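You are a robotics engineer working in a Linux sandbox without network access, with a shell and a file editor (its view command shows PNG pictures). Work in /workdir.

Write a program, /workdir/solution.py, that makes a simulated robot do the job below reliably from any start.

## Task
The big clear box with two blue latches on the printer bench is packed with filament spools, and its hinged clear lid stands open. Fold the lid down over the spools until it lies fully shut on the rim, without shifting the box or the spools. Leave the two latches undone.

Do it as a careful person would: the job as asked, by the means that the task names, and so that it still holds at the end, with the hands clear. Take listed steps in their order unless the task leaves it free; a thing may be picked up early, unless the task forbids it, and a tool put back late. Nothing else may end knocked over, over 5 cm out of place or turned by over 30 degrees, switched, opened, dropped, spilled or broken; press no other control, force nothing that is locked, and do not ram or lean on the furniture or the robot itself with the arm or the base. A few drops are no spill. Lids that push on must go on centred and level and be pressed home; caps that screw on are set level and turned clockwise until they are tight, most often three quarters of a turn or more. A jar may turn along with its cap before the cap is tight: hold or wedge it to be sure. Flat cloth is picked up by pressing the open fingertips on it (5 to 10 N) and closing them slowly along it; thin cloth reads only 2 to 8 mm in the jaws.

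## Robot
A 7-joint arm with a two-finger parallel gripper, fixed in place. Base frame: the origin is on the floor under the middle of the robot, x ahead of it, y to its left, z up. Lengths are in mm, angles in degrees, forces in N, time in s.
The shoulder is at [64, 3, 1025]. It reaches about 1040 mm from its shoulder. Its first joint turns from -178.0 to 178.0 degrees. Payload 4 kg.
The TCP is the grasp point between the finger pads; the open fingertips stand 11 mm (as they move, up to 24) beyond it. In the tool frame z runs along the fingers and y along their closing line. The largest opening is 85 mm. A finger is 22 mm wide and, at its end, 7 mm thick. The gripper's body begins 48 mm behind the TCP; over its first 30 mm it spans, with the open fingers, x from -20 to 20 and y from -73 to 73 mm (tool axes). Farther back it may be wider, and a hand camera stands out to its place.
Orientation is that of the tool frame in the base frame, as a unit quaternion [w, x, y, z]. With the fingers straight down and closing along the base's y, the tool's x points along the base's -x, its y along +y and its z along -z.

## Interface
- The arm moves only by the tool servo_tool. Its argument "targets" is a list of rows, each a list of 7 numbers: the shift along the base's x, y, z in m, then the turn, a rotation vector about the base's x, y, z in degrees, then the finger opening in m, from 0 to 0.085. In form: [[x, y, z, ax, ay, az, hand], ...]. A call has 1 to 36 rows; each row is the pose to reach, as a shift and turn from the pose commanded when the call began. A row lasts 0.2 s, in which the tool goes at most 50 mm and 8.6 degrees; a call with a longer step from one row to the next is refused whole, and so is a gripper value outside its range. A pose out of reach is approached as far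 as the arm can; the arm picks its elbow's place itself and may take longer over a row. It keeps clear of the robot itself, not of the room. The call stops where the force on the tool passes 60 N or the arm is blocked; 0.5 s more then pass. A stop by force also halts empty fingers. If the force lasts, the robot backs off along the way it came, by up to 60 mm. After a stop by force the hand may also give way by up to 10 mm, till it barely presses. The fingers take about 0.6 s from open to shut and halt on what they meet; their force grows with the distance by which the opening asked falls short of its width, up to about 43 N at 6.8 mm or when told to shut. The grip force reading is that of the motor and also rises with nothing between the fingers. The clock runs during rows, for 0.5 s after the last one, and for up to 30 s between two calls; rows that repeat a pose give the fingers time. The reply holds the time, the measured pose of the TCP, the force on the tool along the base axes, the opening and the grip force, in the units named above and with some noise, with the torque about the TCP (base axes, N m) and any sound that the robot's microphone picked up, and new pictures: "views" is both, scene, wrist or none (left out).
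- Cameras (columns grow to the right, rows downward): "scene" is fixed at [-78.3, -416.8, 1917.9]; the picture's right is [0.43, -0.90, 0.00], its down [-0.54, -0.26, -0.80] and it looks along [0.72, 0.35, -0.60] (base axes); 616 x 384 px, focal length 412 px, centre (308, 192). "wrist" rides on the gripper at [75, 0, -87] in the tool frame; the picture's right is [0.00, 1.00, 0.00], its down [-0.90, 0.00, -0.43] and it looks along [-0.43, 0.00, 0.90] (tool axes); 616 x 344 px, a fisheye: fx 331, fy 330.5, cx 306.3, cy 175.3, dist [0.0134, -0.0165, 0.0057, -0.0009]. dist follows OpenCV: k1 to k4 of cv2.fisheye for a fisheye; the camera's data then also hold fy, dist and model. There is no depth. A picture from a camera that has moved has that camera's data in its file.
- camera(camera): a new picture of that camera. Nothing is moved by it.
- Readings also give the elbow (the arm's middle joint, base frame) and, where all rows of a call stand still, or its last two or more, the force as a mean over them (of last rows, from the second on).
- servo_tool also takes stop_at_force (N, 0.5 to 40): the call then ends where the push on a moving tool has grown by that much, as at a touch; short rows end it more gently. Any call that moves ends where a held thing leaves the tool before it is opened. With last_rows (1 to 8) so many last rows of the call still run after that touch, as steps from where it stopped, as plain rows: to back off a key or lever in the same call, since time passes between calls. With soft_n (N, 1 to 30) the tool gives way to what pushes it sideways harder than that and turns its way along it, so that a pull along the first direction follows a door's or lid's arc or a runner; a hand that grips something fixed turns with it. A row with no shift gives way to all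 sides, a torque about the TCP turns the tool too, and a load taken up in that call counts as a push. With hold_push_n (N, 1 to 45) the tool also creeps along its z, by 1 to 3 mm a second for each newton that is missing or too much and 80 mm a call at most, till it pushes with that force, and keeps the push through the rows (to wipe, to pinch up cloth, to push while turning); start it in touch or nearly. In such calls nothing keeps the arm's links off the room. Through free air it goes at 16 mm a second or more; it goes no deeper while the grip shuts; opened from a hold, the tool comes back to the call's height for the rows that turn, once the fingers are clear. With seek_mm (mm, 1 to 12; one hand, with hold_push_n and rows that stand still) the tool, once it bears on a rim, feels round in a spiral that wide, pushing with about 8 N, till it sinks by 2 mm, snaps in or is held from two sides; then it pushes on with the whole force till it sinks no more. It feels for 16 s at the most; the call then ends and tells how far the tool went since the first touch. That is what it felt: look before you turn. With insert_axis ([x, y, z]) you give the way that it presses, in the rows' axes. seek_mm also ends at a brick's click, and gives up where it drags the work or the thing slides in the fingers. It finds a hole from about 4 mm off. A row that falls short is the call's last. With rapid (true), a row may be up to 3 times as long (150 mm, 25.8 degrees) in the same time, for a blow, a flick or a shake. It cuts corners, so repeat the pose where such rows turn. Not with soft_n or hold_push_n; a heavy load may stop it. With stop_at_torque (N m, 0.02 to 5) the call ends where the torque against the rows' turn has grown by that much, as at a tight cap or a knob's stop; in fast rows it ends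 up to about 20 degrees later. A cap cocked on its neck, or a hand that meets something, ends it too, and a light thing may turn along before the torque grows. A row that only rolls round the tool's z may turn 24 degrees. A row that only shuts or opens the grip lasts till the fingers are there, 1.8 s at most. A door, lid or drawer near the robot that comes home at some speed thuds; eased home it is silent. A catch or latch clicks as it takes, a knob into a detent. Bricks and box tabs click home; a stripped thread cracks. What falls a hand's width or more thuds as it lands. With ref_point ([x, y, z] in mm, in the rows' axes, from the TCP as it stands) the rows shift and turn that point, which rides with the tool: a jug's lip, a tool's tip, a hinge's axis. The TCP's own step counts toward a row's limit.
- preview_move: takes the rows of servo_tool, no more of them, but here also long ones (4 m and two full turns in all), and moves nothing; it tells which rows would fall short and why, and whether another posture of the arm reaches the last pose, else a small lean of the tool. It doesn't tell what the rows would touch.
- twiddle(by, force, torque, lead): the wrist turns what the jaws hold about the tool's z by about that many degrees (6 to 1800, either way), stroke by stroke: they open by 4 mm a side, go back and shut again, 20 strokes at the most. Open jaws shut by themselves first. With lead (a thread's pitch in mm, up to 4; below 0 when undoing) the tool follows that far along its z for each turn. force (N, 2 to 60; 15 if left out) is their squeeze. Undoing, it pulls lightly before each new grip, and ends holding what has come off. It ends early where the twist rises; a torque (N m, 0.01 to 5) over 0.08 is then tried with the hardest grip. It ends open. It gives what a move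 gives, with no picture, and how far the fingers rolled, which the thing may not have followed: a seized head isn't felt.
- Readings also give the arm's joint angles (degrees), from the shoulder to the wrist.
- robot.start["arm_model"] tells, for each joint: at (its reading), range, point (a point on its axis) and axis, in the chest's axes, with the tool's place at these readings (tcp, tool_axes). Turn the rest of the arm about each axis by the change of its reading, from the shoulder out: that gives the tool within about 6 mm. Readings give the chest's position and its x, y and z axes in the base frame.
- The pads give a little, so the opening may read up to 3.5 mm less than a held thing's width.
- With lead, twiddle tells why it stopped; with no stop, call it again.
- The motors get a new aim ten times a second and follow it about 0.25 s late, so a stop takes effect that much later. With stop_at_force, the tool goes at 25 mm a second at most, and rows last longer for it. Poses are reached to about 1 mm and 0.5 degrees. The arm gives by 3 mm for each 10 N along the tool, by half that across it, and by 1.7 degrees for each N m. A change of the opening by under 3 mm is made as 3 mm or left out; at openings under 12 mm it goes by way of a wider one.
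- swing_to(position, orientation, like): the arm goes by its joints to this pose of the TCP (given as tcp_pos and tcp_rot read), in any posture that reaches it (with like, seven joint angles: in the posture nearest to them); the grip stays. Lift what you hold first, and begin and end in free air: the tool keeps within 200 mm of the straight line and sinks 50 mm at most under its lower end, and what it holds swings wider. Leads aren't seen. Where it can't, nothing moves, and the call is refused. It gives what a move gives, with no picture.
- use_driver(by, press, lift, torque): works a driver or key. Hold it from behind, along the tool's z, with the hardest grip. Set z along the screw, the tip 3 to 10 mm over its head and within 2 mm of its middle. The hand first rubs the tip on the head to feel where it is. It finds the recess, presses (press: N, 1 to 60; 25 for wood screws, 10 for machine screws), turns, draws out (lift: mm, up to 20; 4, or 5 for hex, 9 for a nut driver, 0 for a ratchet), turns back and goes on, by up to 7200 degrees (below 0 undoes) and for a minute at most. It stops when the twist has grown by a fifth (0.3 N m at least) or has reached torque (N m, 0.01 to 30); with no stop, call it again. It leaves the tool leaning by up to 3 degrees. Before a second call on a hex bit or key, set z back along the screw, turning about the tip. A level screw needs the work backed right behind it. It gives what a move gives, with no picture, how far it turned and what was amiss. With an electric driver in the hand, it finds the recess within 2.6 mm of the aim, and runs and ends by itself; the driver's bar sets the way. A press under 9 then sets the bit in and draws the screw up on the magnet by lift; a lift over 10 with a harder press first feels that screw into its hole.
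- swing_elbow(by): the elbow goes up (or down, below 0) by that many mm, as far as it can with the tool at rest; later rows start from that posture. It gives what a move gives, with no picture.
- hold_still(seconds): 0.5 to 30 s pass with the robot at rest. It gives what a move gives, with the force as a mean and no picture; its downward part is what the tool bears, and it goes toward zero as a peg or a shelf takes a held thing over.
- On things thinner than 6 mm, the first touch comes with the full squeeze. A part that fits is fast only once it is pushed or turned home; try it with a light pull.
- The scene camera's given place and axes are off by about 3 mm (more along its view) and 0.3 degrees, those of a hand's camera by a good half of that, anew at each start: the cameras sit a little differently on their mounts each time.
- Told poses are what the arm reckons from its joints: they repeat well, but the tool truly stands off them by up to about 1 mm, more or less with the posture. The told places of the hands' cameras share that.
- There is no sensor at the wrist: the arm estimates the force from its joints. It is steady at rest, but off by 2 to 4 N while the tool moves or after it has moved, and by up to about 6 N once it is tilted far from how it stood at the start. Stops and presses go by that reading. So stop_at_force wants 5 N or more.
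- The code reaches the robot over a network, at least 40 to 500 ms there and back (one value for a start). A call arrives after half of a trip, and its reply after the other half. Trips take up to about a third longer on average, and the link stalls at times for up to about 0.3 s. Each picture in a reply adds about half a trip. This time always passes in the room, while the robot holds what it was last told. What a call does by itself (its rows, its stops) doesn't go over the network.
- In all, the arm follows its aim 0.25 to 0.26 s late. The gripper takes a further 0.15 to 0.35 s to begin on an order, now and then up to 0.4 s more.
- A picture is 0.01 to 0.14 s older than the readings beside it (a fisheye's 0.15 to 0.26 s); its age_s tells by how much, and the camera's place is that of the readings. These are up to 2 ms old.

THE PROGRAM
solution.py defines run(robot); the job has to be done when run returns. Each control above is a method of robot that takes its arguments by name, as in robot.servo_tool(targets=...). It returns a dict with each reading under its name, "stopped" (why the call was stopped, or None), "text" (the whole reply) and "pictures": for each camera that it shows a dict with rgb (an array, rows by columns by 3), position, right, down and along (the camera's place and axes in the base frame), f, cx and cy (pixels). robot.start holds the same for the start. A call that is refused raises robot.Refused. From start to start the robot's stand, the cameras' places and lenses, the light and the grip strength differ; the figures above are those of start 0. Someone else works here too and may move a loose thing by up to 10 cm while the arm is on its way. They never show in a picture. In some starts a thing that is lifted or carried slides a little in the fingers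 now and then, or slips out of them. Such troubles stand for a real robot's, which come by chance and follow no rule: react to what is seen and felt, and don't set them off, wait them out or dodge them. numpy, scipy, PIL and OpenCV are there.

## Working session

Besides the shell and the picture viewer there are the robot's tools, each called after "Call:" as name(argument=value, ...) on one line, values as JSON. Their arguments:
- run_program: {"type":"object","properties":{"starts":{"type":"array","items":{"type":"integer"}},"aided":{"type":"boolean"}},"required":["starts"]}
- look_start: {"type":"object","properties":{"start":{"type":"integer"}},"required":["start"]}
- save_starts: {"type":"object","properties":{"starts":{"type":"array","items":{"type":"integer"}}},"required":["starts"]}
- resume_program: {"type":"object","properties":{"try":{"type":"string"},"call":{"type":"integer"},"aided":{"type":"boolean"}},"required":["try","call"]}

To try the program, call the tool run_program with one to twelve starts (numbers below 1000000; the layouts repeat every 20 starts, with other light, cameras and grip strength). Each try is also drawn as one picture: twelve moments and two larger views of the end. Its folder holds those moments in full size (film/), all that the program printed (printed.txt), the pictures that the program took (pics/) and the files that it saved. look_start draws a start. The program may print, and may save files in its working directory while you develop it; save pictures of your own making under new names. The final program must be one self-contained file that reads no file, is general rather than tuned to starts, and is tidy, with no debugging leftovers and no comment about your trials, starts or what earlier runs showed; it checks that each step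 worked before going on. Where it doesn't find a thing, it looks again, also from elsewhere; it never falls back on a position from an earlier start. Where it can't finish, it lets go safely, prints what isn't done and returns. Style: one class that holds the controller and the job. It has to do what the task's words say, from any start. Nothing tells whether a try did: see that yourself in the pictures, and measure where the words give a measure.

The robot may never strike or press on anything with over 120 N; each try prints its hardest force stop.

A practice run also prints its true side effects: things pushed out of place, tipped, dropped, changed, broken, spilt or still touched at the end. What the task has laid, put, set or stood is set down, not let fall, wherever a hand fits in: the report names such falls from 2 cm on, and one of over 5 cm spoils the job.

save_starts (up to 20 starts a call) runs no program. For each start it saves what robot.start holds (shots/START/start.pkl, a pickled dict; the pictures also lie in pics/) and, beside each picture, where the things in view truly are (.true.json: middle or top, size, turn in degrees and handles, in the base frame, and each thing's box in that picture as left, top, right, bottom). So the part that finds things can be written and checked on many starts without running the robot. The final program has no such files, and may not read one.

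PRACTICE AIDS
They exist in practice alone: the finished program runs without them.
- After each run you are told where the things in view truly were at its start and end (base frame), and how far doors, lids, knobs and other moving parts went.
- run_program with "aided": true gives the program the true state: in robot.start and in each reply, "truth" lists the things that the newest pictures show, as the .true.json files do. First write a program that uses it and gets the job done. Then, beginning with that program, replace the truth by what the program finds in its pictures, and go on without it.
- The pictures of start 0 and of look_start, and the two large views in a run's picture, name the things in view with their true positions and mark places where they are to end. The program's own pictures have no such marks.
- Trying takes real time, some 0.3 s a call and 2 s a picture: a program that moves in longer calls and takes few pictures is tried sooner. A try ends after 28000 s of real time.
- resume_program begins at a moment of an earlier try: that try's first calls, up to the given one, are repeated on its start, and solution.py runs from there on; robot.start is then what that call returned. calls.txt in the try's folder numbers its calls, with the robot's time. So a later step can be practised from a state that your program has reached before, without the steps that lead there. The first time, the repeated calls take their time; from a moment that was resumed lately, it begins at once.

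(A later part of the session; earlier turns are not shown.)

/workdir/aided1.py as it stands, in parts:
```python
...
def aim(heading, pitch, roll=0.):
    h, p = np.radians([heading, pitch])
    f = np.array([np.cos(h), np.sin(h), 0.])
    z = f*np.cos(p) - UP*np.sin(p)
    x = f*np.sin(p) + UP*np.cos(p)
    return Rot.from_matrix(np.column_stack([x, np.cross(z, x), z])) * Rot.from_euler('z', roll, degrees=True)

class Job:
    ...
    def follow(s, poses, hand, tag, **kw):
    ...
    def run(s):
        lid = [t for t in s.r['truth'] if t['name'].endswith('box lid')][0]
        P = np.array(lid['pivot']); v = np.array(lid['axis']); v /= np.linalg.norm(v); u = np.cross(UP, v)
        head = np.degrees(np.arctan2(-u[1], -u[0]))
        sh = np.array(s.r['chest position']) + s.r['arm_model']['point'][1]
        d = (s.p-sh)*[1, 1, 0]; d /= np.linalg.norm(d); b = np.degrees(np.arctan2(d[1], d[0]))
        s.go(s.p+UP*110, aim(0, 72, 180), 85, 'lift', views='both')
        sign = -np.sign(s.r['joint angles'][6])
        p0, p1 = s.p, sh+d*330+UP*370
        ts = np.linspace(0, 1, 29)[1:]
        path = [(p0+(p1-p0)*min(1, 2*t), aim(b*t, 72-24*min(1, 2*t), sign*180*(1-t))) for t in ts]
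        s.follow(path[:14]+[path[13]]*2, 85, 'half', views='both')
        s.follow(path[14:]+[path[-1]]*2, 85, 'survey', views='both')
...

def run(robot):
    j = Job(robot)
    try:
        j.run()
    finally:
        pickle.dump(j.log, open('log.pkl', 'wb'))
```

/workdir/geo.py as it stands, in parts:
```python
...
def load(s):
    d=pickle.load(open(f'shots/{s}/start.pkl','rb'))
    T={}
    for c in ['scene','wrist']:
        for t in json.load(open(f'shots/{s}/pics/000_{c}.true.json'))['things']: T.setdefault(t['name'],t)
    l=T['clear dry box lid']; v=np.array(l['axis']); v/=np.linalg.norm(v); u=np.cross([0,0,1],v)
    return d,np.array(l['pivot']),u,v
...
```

Call:
run_program(starts=[6,7,11], aided=true)

```text
start 6: the program ran to its end; ended at 63 s after 21 calls; force stops 0; side effects: none; picture: runs/004_start6/film.png
truly, at the start (base frame, mm): clear dry box lid middle [728.0, -235.0, 1279.0], turned to 60.0 degrees (shut 0.0, open 88.0); clear dry box left latch middle [430.0, -45.0, 1087.0], turned to 100.0 degrees (shut 0.0, open 100.0); filament spool middle [660.0, -25.0, 968.0], turned -136.0 degrees; filament spool middle [660.0, -100.0, 968.0], turned -136.0 degrees; clear dry box middle [640.0, -235.0, 990.0], turned -90.0 degrees; filament spool middle [660.0, -215.0, 968.0], turned -136.0 degrees; clear dry box right latch middle [430.0, -425.0, 1087.0], turned to 100.0 degrees (shut 0.0, open 100.0)
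truly, at the end (base frame, mm): clear dry box lid middle [639.0, -235.0, 1124.0], turned to -0.0 degrees (shut 0.0, open 88.0); clear dry box right latch middle [430.0, -425.0, 1087.0], turned to 100.0 degrees (shut 0.0, open 100.0); clear dry box left latch middle [430.0, -45.0, 1087.0], turned to 100.0 degrees (shut 0.0, open 100.0)
truly, parts that move: clear dry box lid turns from 0 (shut) to 88 (open) degrees: 60 at the start, -0 to 60 on the way, -0 at the end; clear dry box left latch turns from 0 (shut) to 100 (open) degrees: 100 at the start, 100 to 100 on the way, 100 at the end; clear dry box right latch turns from 0 (shut) to 100 (open) degrees: 100 at the start, 100 to 100 on the way, 100 at the end
234.9, 1259.8] F [-1.5, -1.6, -1.3] M [0.23, -0.24, 0.38] g 14.8 1.1 J [65.3, -60.3, 40.5, 107.3, 62.0, 57.6, 69.0] E [-85.9, -332.9, 1237.0] None [19.5]
arc10.0 48.2 [432.1, -234.7, 1195.7] F [-2.2, -2.9, -1.9] M [0.17, -0.26, 0.53] g 14.8 1.2 J [62.0, -66.2, 43.0, 118.3, 67.2, 53.0, 65.5] E [-113.1, -341.8, 1197.9] None [9.4]
arc2.0 51.4 [426.3, -234.8, 1143.3] F [-1.3, -2.4, -2.0] M [0.18, -0.34, 0.7] g 14.4 1.2 J [60.3, -70.2, 47.6, 125.9, 73.3, 48.3, 62.5] E [-129.1, -346.0, 1172.0] None [1.4]
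press 54.4 [426.7, -234.9, 1128.1] F [-1.4, -1.2, 3.5] M [0.14, -0.29, 0.41] g 14.4 1.8 J [60.0, -71.4, 49.6, 128.1, 76.1, 46.4, 61.1] E [-131.8, -347.9, 1164.0] stopped in row 12: the force on the tool changed by as much as was asked; the commanded pose now lies on the row's line, as far along as the tool got [-0.0]
time: 54.4
tcp_pos: [426.7, -234.9, 1128.1]
tcp_rot: [0.382, 0.596, 0.596, 0.38]
force: [-1.4, -1.2, 3.5]
moment: [0.14, -0.29, 0.41]
grip_width: 14.4
grip_force: 1.8
joint angles: [60.0, -71.4, 49.6, 128.1, 76.1, 46.4, 61.1]
elbow: [-131.8, -347.9, 1164.0]
joints allow a turn about the tool's z of: [360.0, -120.0]
chest position: [0.0, -0.0, 1024.7]
chest axes: [[1.0, 0.0, 0.0], [0.0, 1.0, 0.0], [0.0, 0.0, 1.0]]
heard: click
stopped in row 12: the force on the tool changed by as much as was asked; the commanded pose now lies on the row's line, as far along as the tool got
time: 54.4
tcp_pos: [426.7, -234.9, 1128.1]
tcp_rot: [0.382, 0.596, 0.596, 0.38]
force: [-1.4, -1.2, 3.5]
moment: [0.14, -0.29, 0.41]
grip_width: 14.4
grip_force: 1.8
joint angles: [60.0, -71.4, 49.6, 128.1, 76.1, 46.4, 61.1]
elbow: [-131.8, -347.9, 1164.0]
joints allow a turn about the tool's z of: [360.0, -120.0]
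chest position: [0.0, -0.0, 1024.7]
chest axes: [[1.0, 0.0, 0.0], [0.0, 1.0, 0.0], [0.0, 0.0, 1.0]]
heard: click
stopped in row 12: the force on the tool changed by as much as was asked; the commanded pose now lies on the row's line, as far along as the tool got
open 56.3 [426.6, -234.9, 1127.7] F [-1.5, -1.2, 1.0] M [0.24, -0.24, 0.39] g 31.7 0.0 J [60.0, -71.4, 49.6, 128.2, 76.2, 46.4, 61.1] E [-131.8, -347.9, 1164.0] None [-0.0]
out 59.1 [354.1, -234.1, 1161.9] F [-0.3, -1.0, 0.3] M [0.38, -0.37, 0.36] g 31.7 0.0 J [51.3, -74.5, 37.3, 125.1, 60.2, 55.9, 71.6] E [-186.9, -319.8, 1140.8] None [-0.0]
end 62.8 [318.1, -235.1, 1325.2] F [-1.1, -1.4, -1.9] M [0.14, -0.37, 0.31] g 85.0 0.1 J [35.6, -42.5, 40.2, 84.8, 19.2, 76.9, 13.9] E [-165.2, -169.0, 1338.0] None [-0.0]

start 7: the program ran to its end; ended at 67 s after 21 calls; force stops 0; side effects: none; picture: runs/004_start7/film.png
truly, at the start (base frame, mm): clear dry box lid middle [667.0, -9.0, 1279.0], turned to 60.0 degrees (shut 0.0, open 88.0); clear dry box right latch middle [322.0, 67.0, 1087.0], turned to 100.0 degrees (shut 0.0, open 100.0); clear dry box middle [605.0, 53.0, 990.0], turned -135.0 degrees; filament spool middle [555.0, -25.0, 968.0], turned 179.0 degrees; filament spool middle [633.0, 53.0, 968.0], turned 179.0 degrees; clear dry box left latch middle [590.0, 336.0, 1087.0], turned to 100.0 degrees (shut 0.0, open 100.0); filament spool middle [477.0, -103.0, 968.0], turned 179.0 degrees; filament spool middle [714.0, 134.0, 968.0], turned 179.0 degrees; filament spool middle [767.0, 187.0, 968.0], turned 179.0 degrees; tied cable coil middle [813.0, -162.0, 1208.0], turned -135.0 degrees
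truly, at the end (base frame, mm): clear dry box lid middle [604.0, 53.0, 1124.0], turned to -0.0 degrees (shut 0.0, open 88.0); clear dry box right latch middle [322.0, 67.0, 1087.0], turned to 100.0 degrees (shut 0.0, open 100.0); clear dry box left latch middle [590.0, 336.0, 1087.0], turned to 100.0 degrees (shut 0.0, open 100.0)
truly, parts that move: clear dry box lid turns from 0 (shut) to 88 (open) degrees: 60 at the start, -0 to 60 on the way, -0 at the end; clear dry box right latch turns from 0 (shut) to 100 (open) degrees: 100 at the start, 100 to 100 on the way, 100 at the end; clear dry box left latch turns from 0 (shut) to 100 (open) degrees: 100 at the start, 100 to 100 on the way, 100 at the end
 E [103.8, 122.1, 1425.1] None [19.4]
arc10.0 52.2 [457.4, 199.9, 1195.9] F [-1.3, 2.7, -6.3] M [-0.49, -0.17, -0.23] g 14.3 0.9 J [75.3, 20.2, 17.1, 87.6, 56.4, 93.6, -20.7] E [103.1, 141.0, 1418.9] None [9.4]
arc2.0 55.3 [453.7, 203.6, 1142.9] F [-2.2, 2.2, -6.2] M [-0.56, -0.31, -0.18] g 14.3 0.2 J [75.3, 23.1, 16.2, 93.6, 55.4, 89.4, -28.5] E [107.9, 159.9, 1411.0] None [1.4]
press 58.1 [453.3, 204.0, 1128.8] F [-0.5, 2.9, -1.2] M [-0.39, -0.15, -0.43] g 14.3 0.6 J [75.2, 24.1, 15.9, 95.0, 55.3, 88.1, -30.6] E [110.1, 166.0, 1408.0] stopped in row 11: the force on the tool changed by as much as was asked; the commanded pose now lies on the row's line, as far along as the tool got [-0.0]
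time: 58.1
tcp_pos: [453.3, 204.0, 1128.8]
tcp_rot: [0.497, 0.779, 0.322, 0.207]
force: [-0.5, 2.9, -1.2]
moment: [-0.39, -0.15, -0.43]
grip_width: 14.3
grip_force: 0.6
joint angles: [75.2, 24.1, 15.9, 95.0, 55.3, 88.1, -30.6]
elbow: [110.1, 166.0, 1408.0]
joints allow a turn about the tool's z of: [150.0, -210.0]
chest position: [-0.1, -0.1, 1024.9]
chest axes: [[1.0, 0.0, 0.0], [0.0, 1.0, 0.0], [0.0, 0.0, 1.0]]
heard: click
hardest press of base, trunk or arm so far: 31 N
stops so far: 1
stopped in row 11: the force on the tool changed by as much as was asked; the commanded pose now lies on the row's line, as far along as the tool got
time: 58.1
tcp_pos: [453.3, 204.0, 1128.8]
tcp_rot: [0.497, 0.779, 0.322, 0.207]
force: [-0.5, 2.9, -1.2]
moment: [-0.39, -0.15, -0.43]
grip_width: 14.3
grip_force: 0.6
joint angles: [75.2, 24.1, 15.9, 95.0, 55.3, 88.1, -30.6]
elbow: [110.1, 166.0, 1408.0]
joints allow a turn about the tool's z of: [150.0, -210.0]
chest position: [-0.1, -0.1, 1024.9]
chest axes: [[1.0, 0.0, 0.0], [0.0, 1.0, 0.0], [0.0, 0.0, 1.0]]
heard: click
hardest press of base, trunk or arm so far: 31 N
stops so far: 1
stopped in row 11: the force on the tool changed by as much as was asked; the commanded pose now lies on the row's line, as far along as the tool got
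open 60.0 [453.3, 204.0, 1128.8] F [-0.7, 3.1, -2.8] M [-0.37, -0.14, -0.43] g 32.5 0.1 J [75.2, 24.0, 15.9, 95.0, 55.2, 88.1, -30.6] E [110.1, 166.0, 1408.0] None [-0.0]
out 62.8 [401.4, 255.4, 1162.2] F [-0.7, 3.3, -4.4] M [-0.47, -0.28, -0.38] g 32.5 0.1 J [81.3, 25.7, 13.6, 85.4, 52.3, 99.7, -27.7] E [93.2, 180.9, 1403.0] None [-0.0]
end 66.5 [376.2, 280.7, 1324.6] F [-0.1, 3.7, -3.0] M [-0.48, -0.06, -0.34] g 85.3 0.1 J [86.1, 26.5, 33.2, 42.9, 40.3, 117.7, -81.3] E [78.7, 190.2, 1399.9] None [-0.0]

start 11: the program ran to its end; ended at 76 s after 21 calls; force stops 0; side effects: none; picture: runs/004_start11/film.png
truly, at the start (base frame, mm): clear dry box lid middle [716.0, 313.0, 1279.0], turned to 60.0 degrees (shut 0.0, open 88.0); clear dry box right latch middle [640.0, -32.0, 1087.0], turned to 100.0 degrees (shut 0.0, open 100.0); filament spool middle [732.0, 202.0, 968.0], turned -91.0 degrees; clear dry box middle [654.0, 251.0, 990.0], turned -45.0 degrees; filament spool middle [810.0, 124.0, 968.0], turned -91.0 degrees; filament spool middle [654.0, 279.0, 968.0], turned -91.0 degrees
truly, at the end (base frame, mm): clear dry box lid middle [654.0, 251.0, 1124.0], turned to -0.0 degrees (shut 0.0, open 88.0); clear dry box left latch middle [371.0, 237.0, 1087.0], turned to 100.0 degrees (shut 0.0, open 100.0); clear dry box right latch middle [640.0, -32.0, 1087.0], turned to 100.0 degrees (shut 0.0, open 100.0)
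truly, parts that move: clear dry box lid turns from 0 (shut) to 88 (open) degrees: 60 at the start, -0 to 60.1 on the way, -0 at the end; clear dry box right latch turns from 0 (shut) to 100 (open) degrees: 100 at the start, 100 to 100 on the way, 100 at the end; clear dry box left latch turns from 0 (shut) to 100 (open) degrees: 100 at the start, 100 to 100 on the way, 100 at the end
arc20.0 53.2 [518.8, 116.6, 1260.3] F [-0.6, -1.0, -1.4] M [0.01, 0.38, 0.35] g 14.4 0.6 J [70.2, -22.6, 62.5, 106.0, -34.6, 38.3, -26.5] E [14.7, -150.0, 1415.0] None [19.6]
arc10.0 57.4 [506.7, 104.1, 1196.1] F [0.2, -2.0, -0.1] M [0.17, 0.61, 0.66] g 14.4 1.4 J [74.8, -28.2, 67.3, 116.9, -35.8, 29.0, -18.1] E [18.0, -189.2, 1397.9] None [9.6]
arc2.0 61.2 [502.7, 100.7, 1142.6] F [0.9, -3.4, -0.2] M [0.06, 0.52, 0.55] g 14.4 1.2 J [82.2, -33.9, 73.5, 124.6, -36.2, 19.3, -11.6] E [39.0, -229.1, 1377.9] None [1.5]
press 64.7 [503.4, 101.0, 1127.8] F [-0.6, -1.1, 4.7] M [-0.14, 0.56, 0.26] g 14.4 0.2 J [85.2, -36.4, 75.6, 126.6, -35.9, 15.6, -9.6] E [50.1, -244.9, 1367.0] stopped in row 12: the force on the tool changed by as much as was asked; the commanded pose now lies on the row's line, as far along as the tool got [-0.0]
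time: 64.7
tcp_pos: [503.4, 101.0, 1127.8]
tcp_rot: [-0.499, 0.779, -0.321, 0.206]
force: [-0.6, -1.1, 4.7]
moment: [-0.14, 0.56, 0.26]
grip_width: 14.4
grip_force: 0.2
joint angles: [85.2, -36.4, 75.6, 126.6, -35.9, 15.6, -9.6]
elbow: [50.1, -244.9, 1367.0]
joints allow a turn about the tool's z of: [200.0, -290.0]
chest position: [0.1, 0.1, 1024.7]
chest axes: [[1.0, 0.0, 0.0], [0.0, 1.0, 0.0], [0.0, 0.0, 1.0]]
heard: click
stopped in row 12: the force on the tool changed by as much as was asked; the commanded pose now lies on the row's line, as far along as the tool got
time: 64.7
tcp_pos: [503.4, 101.0, 1127.8]
tcp_rot: [-0.499, 0.779, -0.321, 0.206]
force: [-0.6, -1.1, 4.7]
moment: [-0.14, 0.56, 0.26]
grip_width: 14.4
grip_force: 0.2
joint angles: [85.2, -36.4, 75.6, 126.6, -35.9, 15.6, -9.6]
elbow: [50.1, -244.9, 1367.0]
joints allow a turn about the tool's z of: [200.0, -290.0]
chest position: [0.1, 0.1, 1024.7]
chest axes: [[1.0, 0.0, 0.0], [0.0, 1.0, 0.0], [0.0, 0.0, 1.0]]
heard: click
stopped in row 12: the force on the tool changed by as much as was asked; the commanded pose now lies on the row's line, as far along as the tool got
open 67.3 [503.7, 99.8, 1128.0] F [-0.9, -1.4, 3.2] M [-0.07, 0.52, 0.2] g 32.4 0.0 J [85.1, -36.4, 75.7, 126.6, -35.8, 15.8, -9.5] E [49.0, -245.1, 1367.1] None [-0.0]
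out 70.9 [451.9, 49.1, 1161.5] F [0.7, -1.8, 3.0] M [0.05, 0.67, 0.29] g 32.4 0.0 J [62.9, -36.2, 64.7, 124.4, -31.8, 32.3, -13.6] E [-43.1, -221.0, 1368.0] None [-0.0]
end 75.3 [425.8, 22.9, 1324.3] F [0.6, -1.9, 2.2] M [0.16, 0.43, 0.36] g 85.2 0.0 J [70.7, -34.4, 47.3, 84.5, 4.5, 72.4, 27.4] E [-10.1, -222.7, 1375.1] None [-0.0]
```

```bash
cd /workdir; cp solution.py aided1.py; cat > showlog.py <<'E'
import pickle,sys
for d in sys.argv[1:]:
    print(d)
    for tag,r in pickle.load(open(d+'/log.pkl','rb')):
        ex=[l for l in r['text'].split('\n') if l.split(':')[0] not in ('time','tcp_pos','tcp_rot','force','moment','mean force','grip_width','grip_force','joint angles','elbow','chest position','chest axes',"joints allow a turn about the tool's z of")]
        print(tag,r['time'],[round(x) for x in r['tcp_pos']],'F',r['force'],'g',r['grip_width'],'J',[round(x) for x in r['joint angles']],'E',[round(x) for x in r['elbow']],[e[-60:] for e in ex])
    print([k for k in r])
E
python3 showlog.py runs/004_start7 runs/004_start6
```

```text
runs/004_start7
start 0.0 [485, 108, 1129] F [0.0, 0.0, 0.0] g 85.3 J [-7, 20, -33, 70, 11, 93, 157] E [199, -23, 1421] []
lift 1.8 [484, 108, 1240] F [1.0, 2.4, -2.1] g 85.3 J [-9, 8, -33, 66, 11, 90, 158] E [114, -15, 1442] []
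half 6.6 [378, 80, 1395] F [-1.6, 1.8, -3.5] g 85.3 J [7, -17, -7, 68, 3, 87, 84] E [-61, -20, 1427] []
survey 10.4 [378, 80, 1395] F [-0.2, 1.6, -4.1] g 85.3 J [1, -17, -4, 68, -8, 87, 7] E [-65, -8, 1427] []
inspect 15.8 [378, 75, 1394] F [-1.1, 0.5, -3.6] g 85.3 J [85, -24, 23, 69, 39, 98, -29] E [50, -167, 1411] ['the upper arm leant on something, up to 37 N', 'hardest press of base, trunk or arm so far: 31 N', 'stops so far: 1', 'mething outside); the commanded pose is now the measured one']
mid 18.7 [478, 179, 1446] F [1.0, 2.8, -4.4] g 85.3 J [67, 26, 23, 28, 59, 112, -59] E [139, 167, 1403] ['hardest press of base, trunk or arm so far: 31 N', 'stops so far: 1']
top 20.5 [550, 106, 1502] F [-1.7, 3.9, -4.6] g 85.3 J [55, 26, 24, 24, 59, 101, -50] E [173, 150, 1401] ['hardest press of base, trunk or arm so far: 31 N', 'stops so far: 1']
back 22.0 [526, 132, 1495] F [0.8, 3.3, -5.3] g 85.3 J [60, 26, 25, 26, 61, 104, -52] E [157, 157, 1403] ['hardest press of base, trunk or arm so far: 31 N', 'stops so far: 1']
pre 25.6 [532, 125, 1496] F [0.4, 3.0, -3.8] g 31.7 J [50, 34, 20, 2, 59, 112, 51] E [215, 178, 1373] ['hardest press of base, trunk or arm so far: 31 N', 'stops so far: 1']
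in 30.2 [587, 70, 1459] F [-1.8, 4.5, -4.0] g 31.7 J [48, 23, 23, 33, 52, 95, 36] E [176, 121, 1411] ['hardest press of base, trunk or arm so far: 31 N', 'stops so far: 1']
grip 32.2 [587, 70, 1459] F [-1.7, 4.9, -3.5] g 9.9 J [48, 23, 23, 33, 52, 95, 36] E [176, 121, 1411] ['hardest press of base, trunk or arm so far: 31 N', 'stops so far: 1']
cage 33.9 [587, 70, 1459] F [-2.0, 4.7, -3.5] g 14.0 J [48, 23, 23, 33, 52, 95, 36] E [176, 121, 1411] ['hardest press of base, trunk or arm so far: 31 N', 'stops so far: 1']
arc50.0 37.5 [549, 108, 1422] F [-0.1, 2.8, -3.6] g 14.3 J [58, 19, 22, 47, 58, 96, 24] E [138, 115, 1422] ['hardest press of base, trunk or arm so far: 31 N', 'stops so far: 1']
arc40.0 41.2 [516, 141, 1374] F [-0.1, 3.9, -5.4] g 14.3 J [66, 17, 20, 60, 60, 98, 12] E [116, 110, 1427] ['hardest press of base, trunk or arm so far: 31 N', 'stops so far: 1']
arc30.0 44.8 [489, 169, 1320] F [-1.6, 1.0, -4.3] g 14.3 J [70, 16, 18, 70, 60, 99, 0] E [107, 112, 1428] ['hardest press of base, trunk or arm so far: 31 N', 'stops so far: 1']
arc20.0 48.5 [470, 188, 1260] F [-0.1, 1.0, -5.6] g 14.3 J [73, 18, 16, 79, 59, 98, -11] E [104, 122, 1425] ['hardest press of base, trunk or arm so far: 31 N', 'stops so far: 1']
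arc10.0 52.2 [457, 200, 1196] F [-1.3, 2.7, -6.3] g 14.3 J [75, 20, 17, 88, 56, 94, -21] E [103, 141, 1419] ['hardest press of base, trunk or arm so far: 31 N', 'stops so far: 1']
arc2.0 55.3 [454, 204, 1143] F [-2.2, 2.2, -6.2] g 14.3 J [75, 23, 16, 94, 55, 89, -28] E [108, 160, 1411] ['hardest press of base, trunk or arm so far: 31 N', 'stops so far: 1']
press 58.1 [453, 204, 1129] F [-0.5, 2.9, -1.2] g 14.3 J [75, 24, 16, 95, 55, 88, -31] E [110, 166, 1408] ['heard: click', 'hardest press of base, trunk or arm so far: 31 N', 'stops so far: 1', "ose now lies on the row's line, as far along as the tool got"]
open 60.0 [453, 204, 1129] F [-0.7, 3.1, -2.8] g 32.5 J [75, 24, 16, 95, 55, 88, -31] E [110, 166, 1408] ['hardest press of base, trunk or arm so far: 31 N', 'stops so far: 1']
out 62.8 [401, 255, 1162] F [-0.7, 3.3, -4.4] g 32.5 J [81, 26, 14, 85, 52, 100, -28] E [93, 181, 1403] ['hardest press of base, trunk or arm so far: 31 N', 'stops so far: 1']
end 66.5 [376, 281, 1325] F [-0.1, 3.7, -3.0] g 85.3 J [86, 26, 33, 43, 40, 118, -81] E [79, 190, 1400] ['hardest press of base, trunk or arm so far: 31 N', 'stops so far: 1']
['stopped', 'text', 'time', 'tcp_pos', 'tcp_rot', 'force', 'mean force', 'moment', 'grip_width', 'grip_force', 'joint angles', 'elbow', "joints allow a turn about the tool's z of", 'chest position', 'chest axes', 'hardest press of base, trunk or arm so far', 'stops so far', 'truth', 'pictures']
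runs/004_start6
start 0.0 [372, 18, 1129] F [0.0, 0.0, 0.0] g 85.3 J [128, -49, 54, 93, 42, 114, 114] E [259, -243, 1304] []
lift 1.8 [372, 18, 1240] F [-0.6, -0.6, -0.3] g 85.3 J [101, -30, 43, 84, 37, 105, 134] E [107, -204, 1390] []
half 5.6 [394, 19, 1395] F [0.7, -2.0, -1.2] g 85.3 J [69, -22, 23, 68, 36, 95, 62] E [11, -144, 1417] []
survey 9.5 [394, 19, 1395] F [0.2, -2.0, 0.2] g 85.3 J [47, -19, 18, 68, 22, 90, -18] E [-27, -102, 1424] []
inspect 12.4 [318, -235, 1345] F [0.6, -0.3, -0.1] g 85.3 J [49, -46, 34, 80, 33, 86, 2] E [-135, -231, 1318] []
mid 14.7 [461, -235, 1447] F [-1.5, -1.4, 0.3] g 85.3 J [67, -36, 47, 64, 35, 74, 2] E [-30, -229, 1366] []
top 16.5 [564, -235, 1502] F [-2.6, -1.1, 0.0] g 85.3 J [87, -33, 62, 52, 39, 66, 4] E [57, -224, 1381] []
back 18.0 [529, -235, 1495] F [-0.9, -0.6, 1.2] g 85.3 J [78, -34, 55, 58, 37, 65, 3] E [19, -228, 1376] []
pre 21.6 [537, -235, 1497] F [-1.6, -2.0, -0.4] g 32.4 J [93, -36, 50, 48, 54, 80, 89] E [81, -244, 1367] []
in 26.2 [616, -234, 1459] F [-1.1, -1.5, 0.0] g 32.4 J [103, -39, 60, 50, 58, 72, 87] E [127, -252, 1355] []
grip 28.1 [616, -234, 1459] F [-1.6, -1.1, 0.2] g 10.1 J [103, -39, 60, 50, 58, 72, 87] E [127, -252, 1355] []
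cage 29.9 [616, -234, 1459] F [-1.0, -1.7, -0.2] g 14.4 J [103, -39, 61, 50, 58, 73, 88] E [128, -250, 1356] []
arc50.0 33.6 [562, -235, 1421] F [-1.5, -1.3, 1.3] g 14.4 J [89, -43, 51, 67, 58, 69, 81] E [61, -284, 1336] []
arc40.0 37.2 [515, -235, 1374] F [0.0, -1.2, -0.7] g 14.4 J [78, -48, 44, 82, 58, 65, 76] E [1, -305, 1309] []
arc30.0 40.9 [477, -235, 1320] F [-1.7, -2.5, -0.6] g 14.4 J [71, -54, 41, 95, 59, 62, 72] E [-46, -322, 1274] []
arc20.0 44.5 [449, -235, 1260] F [-1.5, -1.6, -1.3] g 14.8 J [65, -60, 40, 107, 62, 58, 69] E [-86, -333, 1237] []
arc10.0 48.2 [432, -235, 1196] F [-2.2, -2.9, -1.9] g 14.8 J [62, -66, 43, 118, 67, 53, 66] E [-113, -342, 1198] []
arc2.0 51.4 [426, -235, 1143] F [-1.3, -2.4, -2.0] g 14.4 J [60, -70, 48, 126, 73, 48, 62] E [-129, -346, 1172] []
press 54.4 [427, -235, 1128] F [-1.4, -1.2, 3.5] g 14.4 J [60, -71, 50, 128, 76, 46, 61] E [-132, -348, 1164] ['heard: click', "ose now lies on the row's line, as far along as the tool got"]
open 56.3 [427, -235, 1128] F [-1.5, -1.2, 1.0] g 31.7 J [60, -71, 50, 128, 76, 46, 61] E [-132, -348, 1164] []
out 59.1 [354, -234, 1162] F [-0.3, -1.0, 0.3] g 31.7 J [51, -74, 37, 125, 60, 56, 72] E [-187, -320, 1141] []
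end 62.8 [318, -235, 1325] F [-1.1, -1.4, -1.9] g 85.0 J [36, -42, 40, 85, 19, 77, 14] E [-165, -169, 1338] []
['stopped', 'text', 'time', 'tcp_pos', 'tcp_rot', 'force', 'mean force', 'moment', 'grip_width', 'grip_force', 'joint angles', 'elbow', "joints allow a turn about the tool's z of", 'chest position', 'chest axes', 'truth', 'pictures']
```

View /workdir/runs/004_start7/film.png

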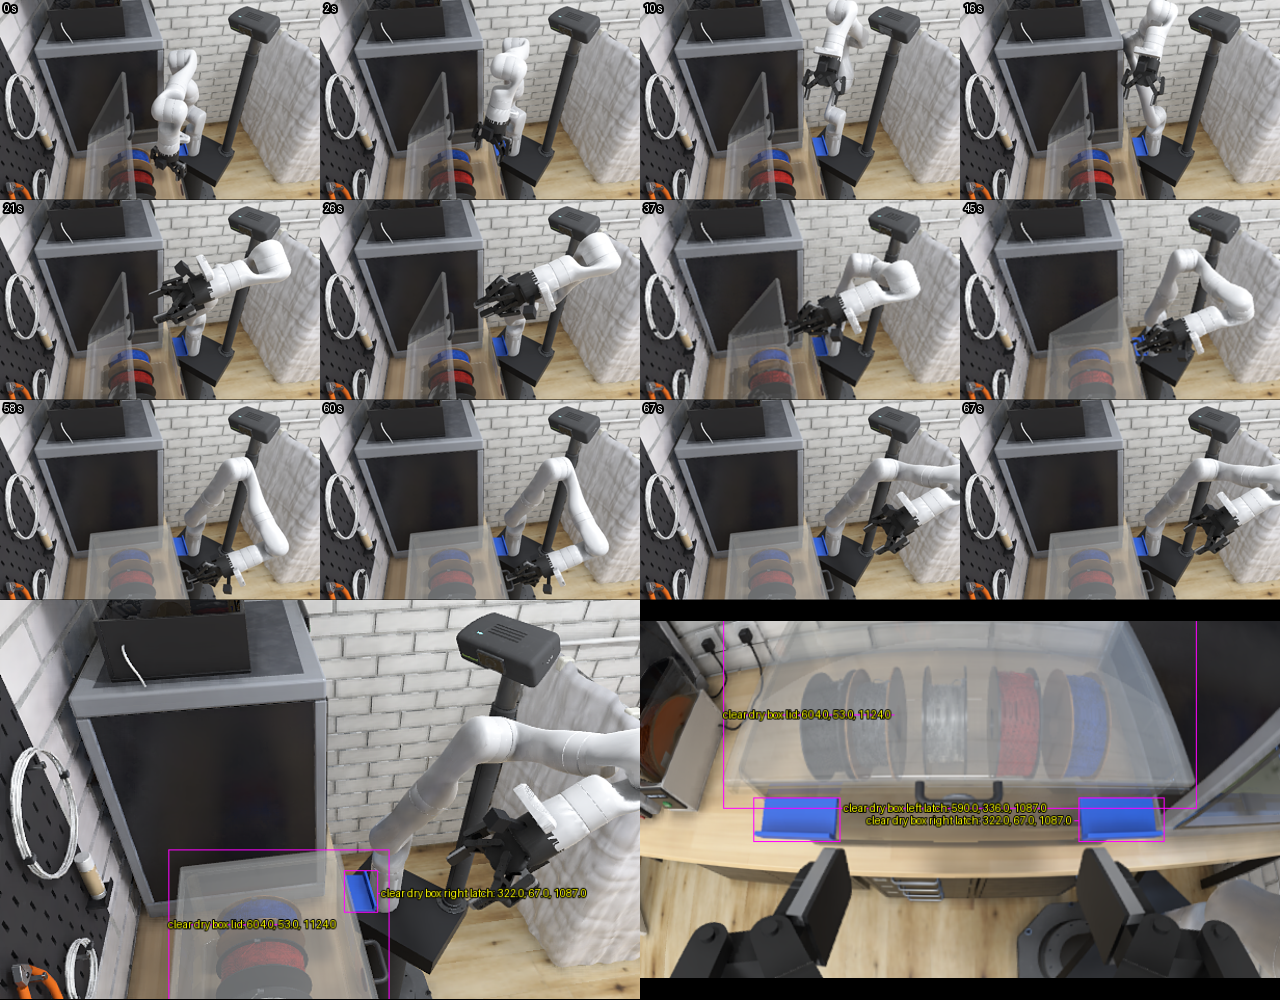

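```bash
cd /workdir; python3 - <<'E'
import pickle
L=pickle.load(open('runs/004_start7/log.pkl','rb'))
print([r['text'] for t,r in L if t=='inspect'][0][-520:])
E
cat > fitm.py <<'E'
import pickle,numpy as np,cv2
from scipy.optimize import minimize
UP=np.array([0,0,1.])
def project(c,P):
    d=np.asarray(P)-c['position'];x,y,z=d@c['right'],d@c['down'],d@c['along']
    if c.get('model')=='fisheye':
        r=np.hypot(x,y)+1e-9;t=np.arctan2(r,z);k=c['dist'];s=t*(1+k[0]*t**2+k[1]*t**4+k[2]*t**6+k[3]*t**8)/r
    else: s=1/z
    return np.stack([c['cx']+c['f']*x*s,c['cy']+c.get('fy',c['f'])*y*s],-1)
def blue(rgb):
    r,g,b=np.moveaxis(cv2.GaussianBlur(rgb.astype(np.float32),(0,0),.7),2,0)
    return ((b-r)/(b+r+20)>.22)&(b>1.15*g)
def frame(r):
    l=[t for t in r['truth'] if t['name'].endswith('box lid')][0];v=np.array(l['axis']);v/=np.linalg.norm(v)
    return np.array(l['pivot']),np.cross(UP,v),v
def boxes(q):
    w,a0,a1,t0,t1,h,lt=q
    al=np.array([np.cos(np.radians(10)),0,-np.sin(np.radians(10))]);n=np.array([np.sin(np.radians(10)),0,np.cos(np.radians(10))])
    return [np.array([[359,y,-32]+a*al+t*n for y in(-w/2,0,w/2) for a in A for t in T]) for A,T in[((a0,a1),(t0,t1)),((a1-lt,a1),(t0,h))]]
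def rend(c,F,side,q,box):
    P,u,v=F;x0,y0,x1,y1=box;m=np.zeros(((y1-y0)*6,(x1-x0)*6),np.uint8)
    for b in boxes(q):
        p=project(c,P+(b+[0,side*190,0])@np.array([u,v,UP]))
        cv2.fillConvexPoly(m,cv2.convexHull((((p-[x0,y0])*6-.5)*16).round().astype(np.int32)),255,shift=4)
    return cv2.resize(m,None,fx=1/6,fy=1/6,interpolation=cv2.INTER_AREA)/255.
if __name__=='__main__':
    q0=[90,0,57,-2,2,14,5];D=[]
    for ri,d in enumerate(['003_start8','004_start6','004_start7','004_start11']):
        L=pickle.load(open(f'runs/{d}/log.pkl','rb'));F=frame(L[0][1])
        for tag,r in L:
            if tag not in('lift','half','survey','inspect','end','out'):continue
            for cam in ['wrist']+(['scene'] if tag=='survey' else []):
                c=r['pictures'][cam];m=blue(c['rgb'])
                for side in(-1,1):
                    p=project(c,F[0]+(np.vstack(boxes(q0))+[0,side*190,0])@np.array([F[1],F[2],UP]))
                    x0,y0=(p.min(0)-8).astype(int);x1,y1=(p.max(0)+8).astype(int)
                    if x0<0 or y0<0 or x1>616 or y1>m.shape[0]:continue
                    a=rend(c,F,side,q0,(x0,y0,x1,y1));b=m[y0:y1,x0:x1]*1.
                    iou=np.minimum(a,b).sum()/np.maximum(a,b).sum()
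                    if iou>.72:D.append((ri,tag,cam,c,F,side,(x0,y0,x1,y1),b))
    def cen(a):
        M=cv2.moments(a);return np.array([M['m10'],M['m01']])/M['m00']
    def al(q,e):
        a=rend(e[3],e[4],e[5],q,e[6]);s=cen(e[7])-cen(a)
        return cv2.warpAffine(a,np.array([[1,0,s[0]],[0,1,s[1]]]),a.shape[::-1]),s
    f=lambda q:sum(((al(q,e)[0]-e[7])**2).sum()/e[7].sum() for e in D)
    o=minimize(f,q0,method='Powell',options=dict(xtol=.05,ftol=1e-3));print(o.x.round(1),o.fun/len(D),f(q0)/len(D))
    W=np.zeros((240*4,240*6,3),np.uint8)
    for i,e in enumerate(D):
        a,s=al(o.x,e);print(e[:3],e[5],s.round(1),round(np.minimum(a,e[7]).sum()/np.maximum(a,e[7]).sum(),2))
        x0,y0,x1,y1=e[6];im=cv2.resize(e[3]['rgb'][y0:y1,x0:x1],(240,240),interpolation=cv2.INTER_CUBIC)
        cv2.drawContours(im,cv2.findContours((cv2.resize(a,(240,240))>.5).astype(np.uint8),0,1)[0],-1,(255,255,0))
        if i<24:W[240*(i//6):240*(i//6+1),240*(i%6):240*(i%6+1)]=im
    cv2.imwrite('pics/a.jpg',W[...,::-1])
E
python3 fitm.py
```

```text
 -0.4, -0.16]
grip_width: 85.3
grip_force: 0.0
joint angles: [84.7, -23.7, 22.9, 68.9, 39.0, 97.7, -29.0]
elbow: [50.1, -167.1, 1411.1]
joints allow a turn about the tool's z of: [170.0, -220.0]
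the upper arm leant on something, up to 37 N
chest position: [-0.1, -0.1, 1024.9]
chest axes: [[1.0, 0.0, 0.0], [0.0, 1.0, 0.0], [0.0, 0.0, 1.0]]
hardest press of base, trunk or arm so far: 31 N
stops so far: 1
stopped in row 1: the arm was blocked (upper arm on something outside); the commanded pose is now the measured one
[97.8  0.6 48.8 -2.1  2.8 15.2  4.6] 0.038372391070160536 0.21106859320906138
(0, 'lift', 'wrist') -1 [ 2.3 -1.6] 0.87
(0, 'end', 'wrist') -1 [ 0.2 -0.1] 0.97
(0, 'end', 'wrist') 1 [ 2.8 -0.9] 0.95
(1, 'lift', 'wrist') 1 [0.5 0.9] 0.97
(1, 'half', 'wrist') 1 [-0.1 -1.1] 0.97
(1, 'survey', 'wrist') -1 [-0.3 -1.4] 0.9
(1, 'survey', 'wrist') 1 [-1.1 -1.3] 0.95
(1, 'survey', 'scene') -1 [ 0.  -2.3] 0.94
(1, 'survey', 'scene') 1 [ 0.5 -2.5] 0.94
(1, 'inspect', 'wrist') -1 [-0.8 -0.5] 0.95
(1, 'inspect', 'wrist') 1 [-0.1 -0.5] 0.96
(1, 'end', 'wrist') -1 [-0.6 -1. ] 0.95
(1, 'end', 'wrist') 1 [0.4 0. ] 0.96
(2, 'lift', 'wrist') 1 [-1.2 -1.4] 0.95
(2, 'survey', 'scene') -1 [ 1.2 -1.5] 0.85
(3, 'lift', 'wrist') -1 [1.6 0.5] 0.87
(3, 'survey', 'scene') -1 [ 0.4 -1.8] 0.9
(3, 'inspect', 'wrist') -1 [0.2 1.3] 0.96
(3, 'inspect', 'wrist') 1 [ 4.  -0.3] 0.95
(3, 'end', 'wrist') -1 [-0.   1.3] 0.96
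(3, 'end', 'wrist') 1 [ 3.9 -0.4] 0.95
```

View /workdir/pics/a.jpg

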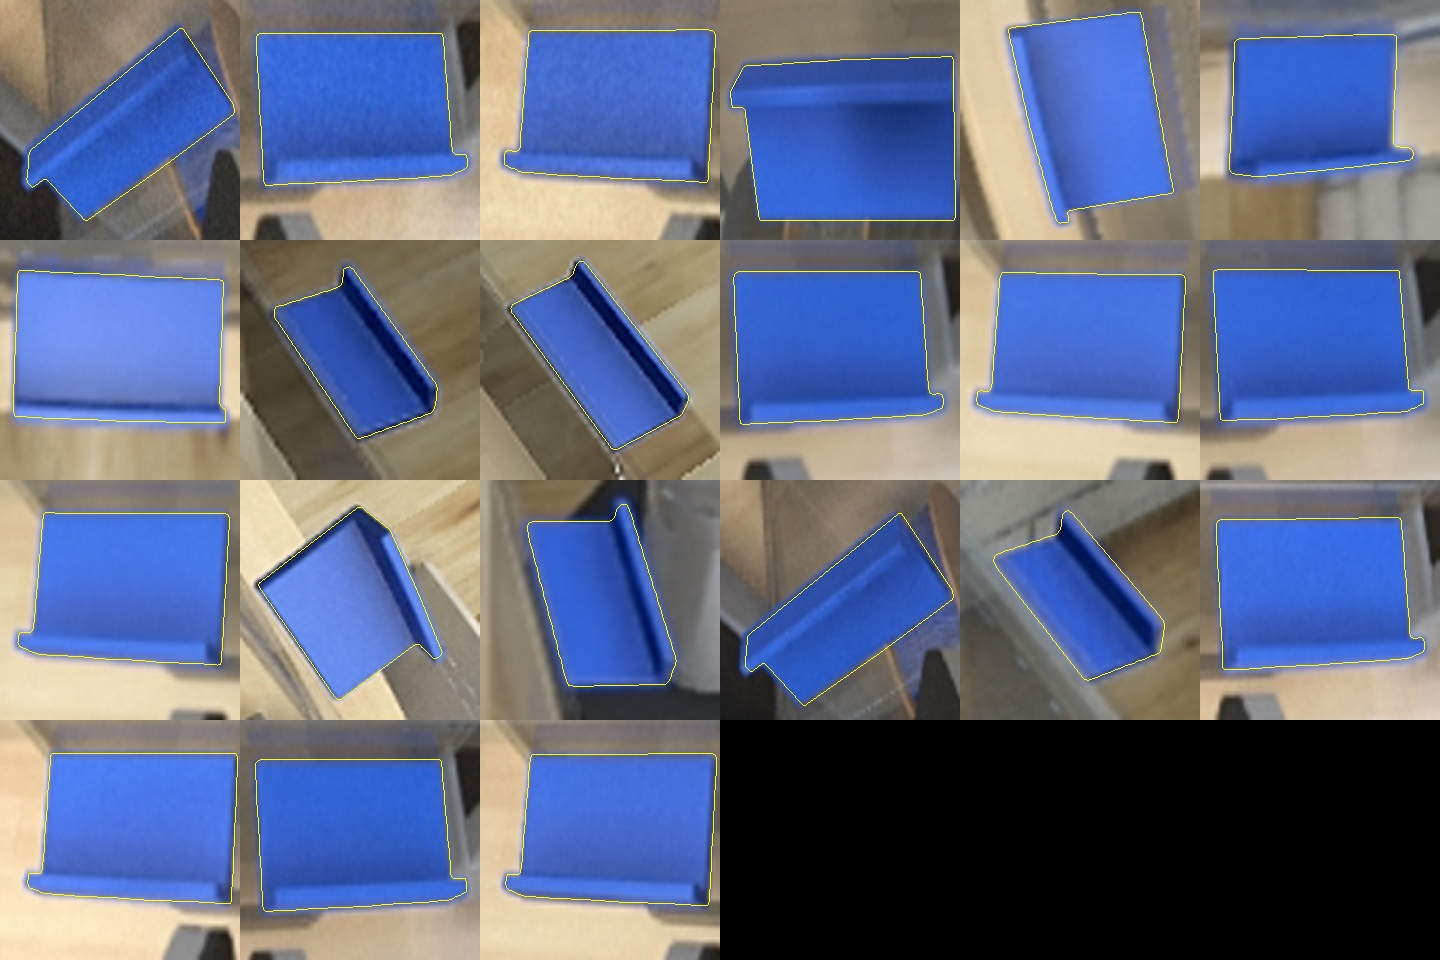

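```bash
cd /workdir; cat > cal.py <<'E'
import pickle,numpy as np,cv2
from scipy.optimize import least_squares
from scipy.ndimage import map_coordinates
def g(s):
    d=pickle.load(open(f'shots/{s}/start.pkl','rb'));a=np.log(d['pictures']['wrist']['rgb'].astype(np.float32).mean(2)+10)
    return cv2.GaussianBlur(a,(0,0),1.5)-cv2.GaussianBlur(a,(0,0),8),d
ref,_=g(2)
def al(a,mask):
    y,x=np.nonzero(mask);y=y[::3];x=x[::3]
    f=lambda p:p[4]*map_coordinates(a,[175+(y-175)*(1+p[0]/100)+(x-306)*p[3]/100+p[2],306+(x-306)*(1+p[0]/100)-(y-175)*p[3]/100+p[1]],order=1)-ref[y,x]
    return least_squares(f,[.01,.01,.01,.01,1],loss='soft_l1',f_scale=.05,diff_step=None).x[:4].round(2)
m1=np.zeros(ref.shape,bool);m1[10:205,10:600]=1
m2=np.zeros(ref.shape,bool);m2[212:300,130:205]=1;m2[212:300,405:480]=1
for s in[5,8,11,14,16,18,19]:
    a,d=g(s);print(s,'far',al(a,m1),'fingers',al(a,m2),d['grip_width'])
E
python3 cal.py
```

```text
5 far [0.19 0.99 1.74 0.2 ] fingers [-0.51  5.49  7.69 -0.12] 85.2
8 far [ 0.16  1.1   0.38 -0.  ] fingers [ 0.28  5.16 -0.27 -0.67] 85.2
11 far [0.1  1.33 1.05 0.37] fingers [-1.68  3.66  5.67  0.02] 85.2
14 far [0.49 0.28 0.26 0.23] fingers [ 1.74  3.18  4.29 -0.31] 85.1
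16 far [-0.01  0.03  0.95  0.28] fingers [-2.35  4.21  6.25 -0.2 ] 85.3
18 far [-0.13 -0.57 -0.09 -0.07] fingers [-1.13 -1.73 -0.02 -0.  ] 85.1
19 far [ 0.38  0.53 -0.11  0.2 ] fingers [1.5  2.69 1.07 0.  ] 85.3
```

```bash
cd /workdir; cat > kin.py <<'E'
import numpy as np
from scipy.spatial.transform import Rotation as Rot
from geo import load
from aided1 import aim,UP
def fk(m,q):
    R=np.eye(3);t=np.array([0,0,1024.7]);A=[];Pn=[]
    for i in range(7):
        a=np.array(m['axis'][i]);p=np.array(m['point'][i]);A.append(R@a);Pn.append(R@p+t)
        r=Rot.from_rotvec(a*np.radians(q[i]-m['at'][i])).as_matrix();t=t+R@(p-r@p);R=R@r
    return R@m['tcp']+t,Rot.from_matrix(R@np.array(m['tool_axes']).T),np.array(A),np.array(Pn)
def ik(m,q,p,R):
    for _ in range(6):
        x,Rx,A,Pn=fk(m,q);J=np.vstack([np.cross(A,x-Pn).T/1000,A.T]);e=np.r_[(p-x)/1000,(R*Rx.inv()).as_rotvec()]
        q=q+np.degrees(J.T@np.linalg.solve(J@J.T+1e-5*np.eye(6),e))
    return q
if __name__=='__main__':
  for s in range(3):
    d,P,u,v=load(s);m=d['arm_model'];q=np.array(m['at']);p,R,_,_=fk(m,q);sh=np.array([60,0,1025.])
    def path(ps,tag):
        global q,p,R
        Q=[];E=[]
        for p,R in ps:q=ik(m,q,p,R);Q.append(q);E.append((fk(m,q)[3][3]-P)@u)
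        w=fk(m,q)[3][5];print(s,tag,q.round(),'minJ4 %.0f maxJ6 %.0f elbow u %.0f wrist horiz %.0f reach %.0f'%(np.min(Q,0)[3],np.max(Q,0)[5],min(E),np.hypot(*(w-sh)[:2]),np.linalg.norm(w-sh)))
    def go(p1,R1,tag):
        w=(R1*R.inv()).as_rotvec();path([(p+(p1-p)*t,Rot.from_rotvec(w*t)*R) for t in np.linspace(0,1,20)],tag)
    head=np.degrees(np.arctan2(-u[1],-u[0]));dd=(p-sh)*[1,1,0];dd/=np.linalg.norm(dd);b=np.degrees(np.arctan2(dd[1],dd[0]))
    sign=-np.sign(q[6])
    def at(a, r=380): return P+r*(u*np.cos(np.radians(a))+UP*np.sin(np.radians(a)))
    t=at(30)-sh;off=np.degrees(np.arctan2(t[1],t[0]))-head;print('off',off)
    go(p+UP*110,aim(0,72,180),'lift')
    go(sh+dd*350+UP*350,aim(b,48,sign*90),'half');go(p,aim(b,48),'survey')
    yaw=np.clip(.5*off,-35,35)
    def cam(eye,R):return eye-R.apply([75,0,-87]),R
    def look(T,dist,dep,pitch):return cam(T-aim(head+yaw,dep).apply([0,0,dist]),aim(head+yaw,pitch))
    go(*look(P+u*385-UP*35,400,60,38),'inspect');print('   tcp r',np.hypot((p-P)@u,(p-P)[2]),(p-P)@u,(p-P)@v)
    go(*look(at(60),175,54,20),'top');print('   tcp r',np.hypot((p-P)@u,(p-P)[2]),(p-P)@u,(p-P)@v)
    G=aim(head,24)*Rot.from_euler('XZ',[yaw/2,sign*90],degrees=True);z=G.apply([0,0,1])
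    go(at(60)-z*85-UP*20,G,'pre');go(at(60)-z*13,G,'in');path([(at(a)-13*z,G) for a in range(60,-1,-2)],'arc');go(p-z*70,G,'out')
    go(*look(P+u*385-UP*35,400,60,38),'end')
E
python3 kin.py
```

```text
off -28.718336931824272
0 lift [121. -40.  38.  84.  49. 118. 118.] minJ4 84 maxJ6 118 elbow u 558 wrist horiz 218 reach 553
0 half [ 93. -28.  28.  73.  50. 100.  52.] minJ4 73 maxJ6 118 elbow u 613 wrist horiz 143 reach 597
0 survey [ 71. -23.  26.  73.  35.  91. -28.] minJ4 73 maxJ6 100 elbow u 742 wrist horiz 143 reach 597
0 inspect [ 52. -52.  10.  94.  50.  97. -32.] minJ4 73 maxJ6 97 elbow u 805 wrist horiz 135 reach 508
   tcp r 591.4609704168737 557.068924260631 44.04910676298766
0 top [ 93. -32.  56.  60.  66.  68. -23.] minJ4 60 maxJ6 97 elbow u 737 wrist horiz 285 reach 643
   tcp r 438.8485700726198 235.29987517470636 11.59662644777282
0 pre [ 95. -40.  43.  63.  72.  79.  74.] minJ4 60 maxJ6 79 elbow u 728 wrist horiz 281 reach 634
0 in [106. -41.  53.  56.  75.  75.  76.] minJ4 56 maxJ6 79 elbow u 678 wrist horiz 338 reach 653
0 arc [ 69. -75.  40. 133.  90.  64.  44.] minJ4 56 maxJ6 75 elbow u 678 wrist horiz 213 reach 314
0 out [ 60. -75.  28. 132.  75.  67.  51.] minJ4 132 maxJ6 67 elbow u 895 wrist horiz 187 reach 319
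0 end [ 31. -49.  17.  94.  35.  82. -16.] minJ4 94 maxJ6 82 elbow u 953 wrist horiz 135 reach 508
off 65.06220766580331
1 lift [ -9.   8. -33.  66.  12.  90. 158.] minJ4 66 maxJ6 93 elbow u 411 wrist horiz 346 reach 615
1 half [-27. -18. -18.  72. -20.  85. 106.] minJ4 66 maxJ6 90 elbow u 476 wrist horiz 143 reach 597
1 survey [-51. -21. -26.  71. -33.  90.  26.] minJ4 71 maxJ6 90 elbow u 648 wrist horiz 143 reach 597
1 inspect [-58. -56. -28.  79. -37.  95.  -5.] minJ4 71 maxJ6 95 elbow u 677 wrist horiz 290 reach 569
   tcp r 570.4885729583739 534.7493980609128 -95.51521493051354
1 top [-89. -30. -49.  63. -41.  64.   8.] minJ4 63 maxJ6 95 elbow u 684 wrist horiz 246 reach 626
   tcp r 435.72624971731256 229.4239056749822 -25.145896228674722
1 pre [-88. -33. -60.  57. -16.  70.  64.] minJ4 56 maxJ6 71 elbow u 682 wrist horiz 312 reach 644
1 in [-100.  -31.  -69.   55.  -18.   66.   66.] minJ4 55 maxJ6 70 elbow u 661 wrist horiz 336 reach 649
1 arc [-66. -67. -65. 110. -28.  43.  49.] minJ4 55 maxJ6 66 elbow u 661 wrist horiz 359 reach 424
1 out [-59. -70. -59. 105. -24.  55.  46.] minJ4 105 maxJ6 55 elbow u 894 wrist horiz 370 reach 448
1 end [-58. -57. -27.  79. -37.  95.  -5.] minJ4 79 maxJ6 95 elbow u 870 wrist horiz 290 reach 569
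off -28.50496269672659
2 lift [  -3.    6.   17.   67.   -8.   90. -162.] minJ4 67 maxJ6 92 elbow u 693 wrist horiz 348 reach 616
2 half [ 10. -17.  11.  72.  11.  83. -99.] minJ4 67 maxJ6 90 elbow u 748 wrist horiz 143 reach 597
2 survey [ 33. -19.  20.  73.  23.  86. -18.] minJ4 72 maxJ6 86 elbow u 880 wrist horiz 143 reach 597
2 inspect [ 55. -41.  25.  94.  14.  71.   5.] minJ4 73 maxJ6 86 elbow u 912 wrist horiz 140 reach 509
   tcp r 591.5379419790243 557.1506471783067 43.72863111187047
2 top [ 77.   8.  82.  57. -44.  59.  31.] minJ4 57 maxJ6 71 elbow u 713 wrist horiz 304 reach 651
   tcp r 438.8601061877265 235.32139002978857 11.512256146426884
2 pre [ 77.   9.  93.  61. -56.  70. -44.] minJ4 57 maxJ6 70 elbow u 705 wrist horiz 299 reach 642
2 in [ 57.  19.  81.  53. -68.  72. -45.] minJ4 53 maxJ6 72 elbow u 635 wrist horiz 356 reach 663
2 arc [111.   7. 138. 132. -87.  59.  33.] minJ4 53 maxJ6 72 elbow u 635 wrist horiz 227 reach 323
2 out [105.  14. 153. 131. -76.  78.  29.] minJ4 131 maxJ6 78 elbow u 709 wrist horiz 198 reach 325
2 end [111.  23. 177.  94. -56. 107.  79.] minJ4 94 maxJ6 107 elbow u 688 wrist horiz 140 reach 509
```

```bash
cd /workdir; python3 - <<'E'
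s=open('aided1.py').read()
a=s.index("        sh = np.array"); b=s.index("def run(robot)")
s=s[:a]+'''        def at(a, r=380): return P+r*(u*np.cos(np.radians(a))+UP*np.sin(np.radians(a)))
        def prev(p, R):
            w = (R*s.R.inv()).as_rotvec(degrees=True)
            r = s.robot.preview_move(targets=[[*((p-s.p)*t/1000).tolist(), *(w*t).tolist(), .085] for t in np.linspace(0, 1, 11)[1:]])
            print('PREVIEW', {k: v for k, v in r.items() if k not in ('pictures', 'truth')})
        prev(P+u*500+UP*220, aim(head, 40))
        prev(P+u*100+UP*620, aim(head, 40))
        yaw = 32.5
        def cam(eye,R):return eye-R.apply([75,0,-87]),R
        def look(T,dist,dep,pitch):return cam(T-aim(head+yaw,dep).apply([0,0,dist]),aim(head+yaw,pitch))
        p, R = look(P+u*385-UP*35,400,60,38)
        prev(p, R)
        s.go(p, R, 85, 'inspect', views='wrist')
        s.go(*look(at(60),175,54,20), 85, 'top', views='wrist')
        G=aim(head,24)*Rot.from_euler('XZ',[yaw/2,-90],degrees=True);z=G.apply([0,0,1])
        s.go(at(60)-z*85-UP*20, G, 32, 'pre', views='wrist')
        s.go(at(60)-z*60, G, 32, 'pre', views='wrist')
        s.go(at(60)-z*12, G, 32, 'in', stop_at_force=8, views='wrist')
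        s.follow([(s.p, s.R)]*4, 0, 'grip', views='wrist')
        s.follow([(s.p, s.R)]*4, 14, 'cage')
        for k in range(8):
            s.go(s.p+z*2, G, 14, f'deep{-10+2*k}')
            print('  along', np.dot(s.r['force'], z).round(1), ((s.r['tcp_pos']-at(60))@z).round(1))
            if np.dot(s.r['force'], z) < -14: break

'''+s[b:]
open('solution.py','w').write(s)
E
```

```text
(no output)
```

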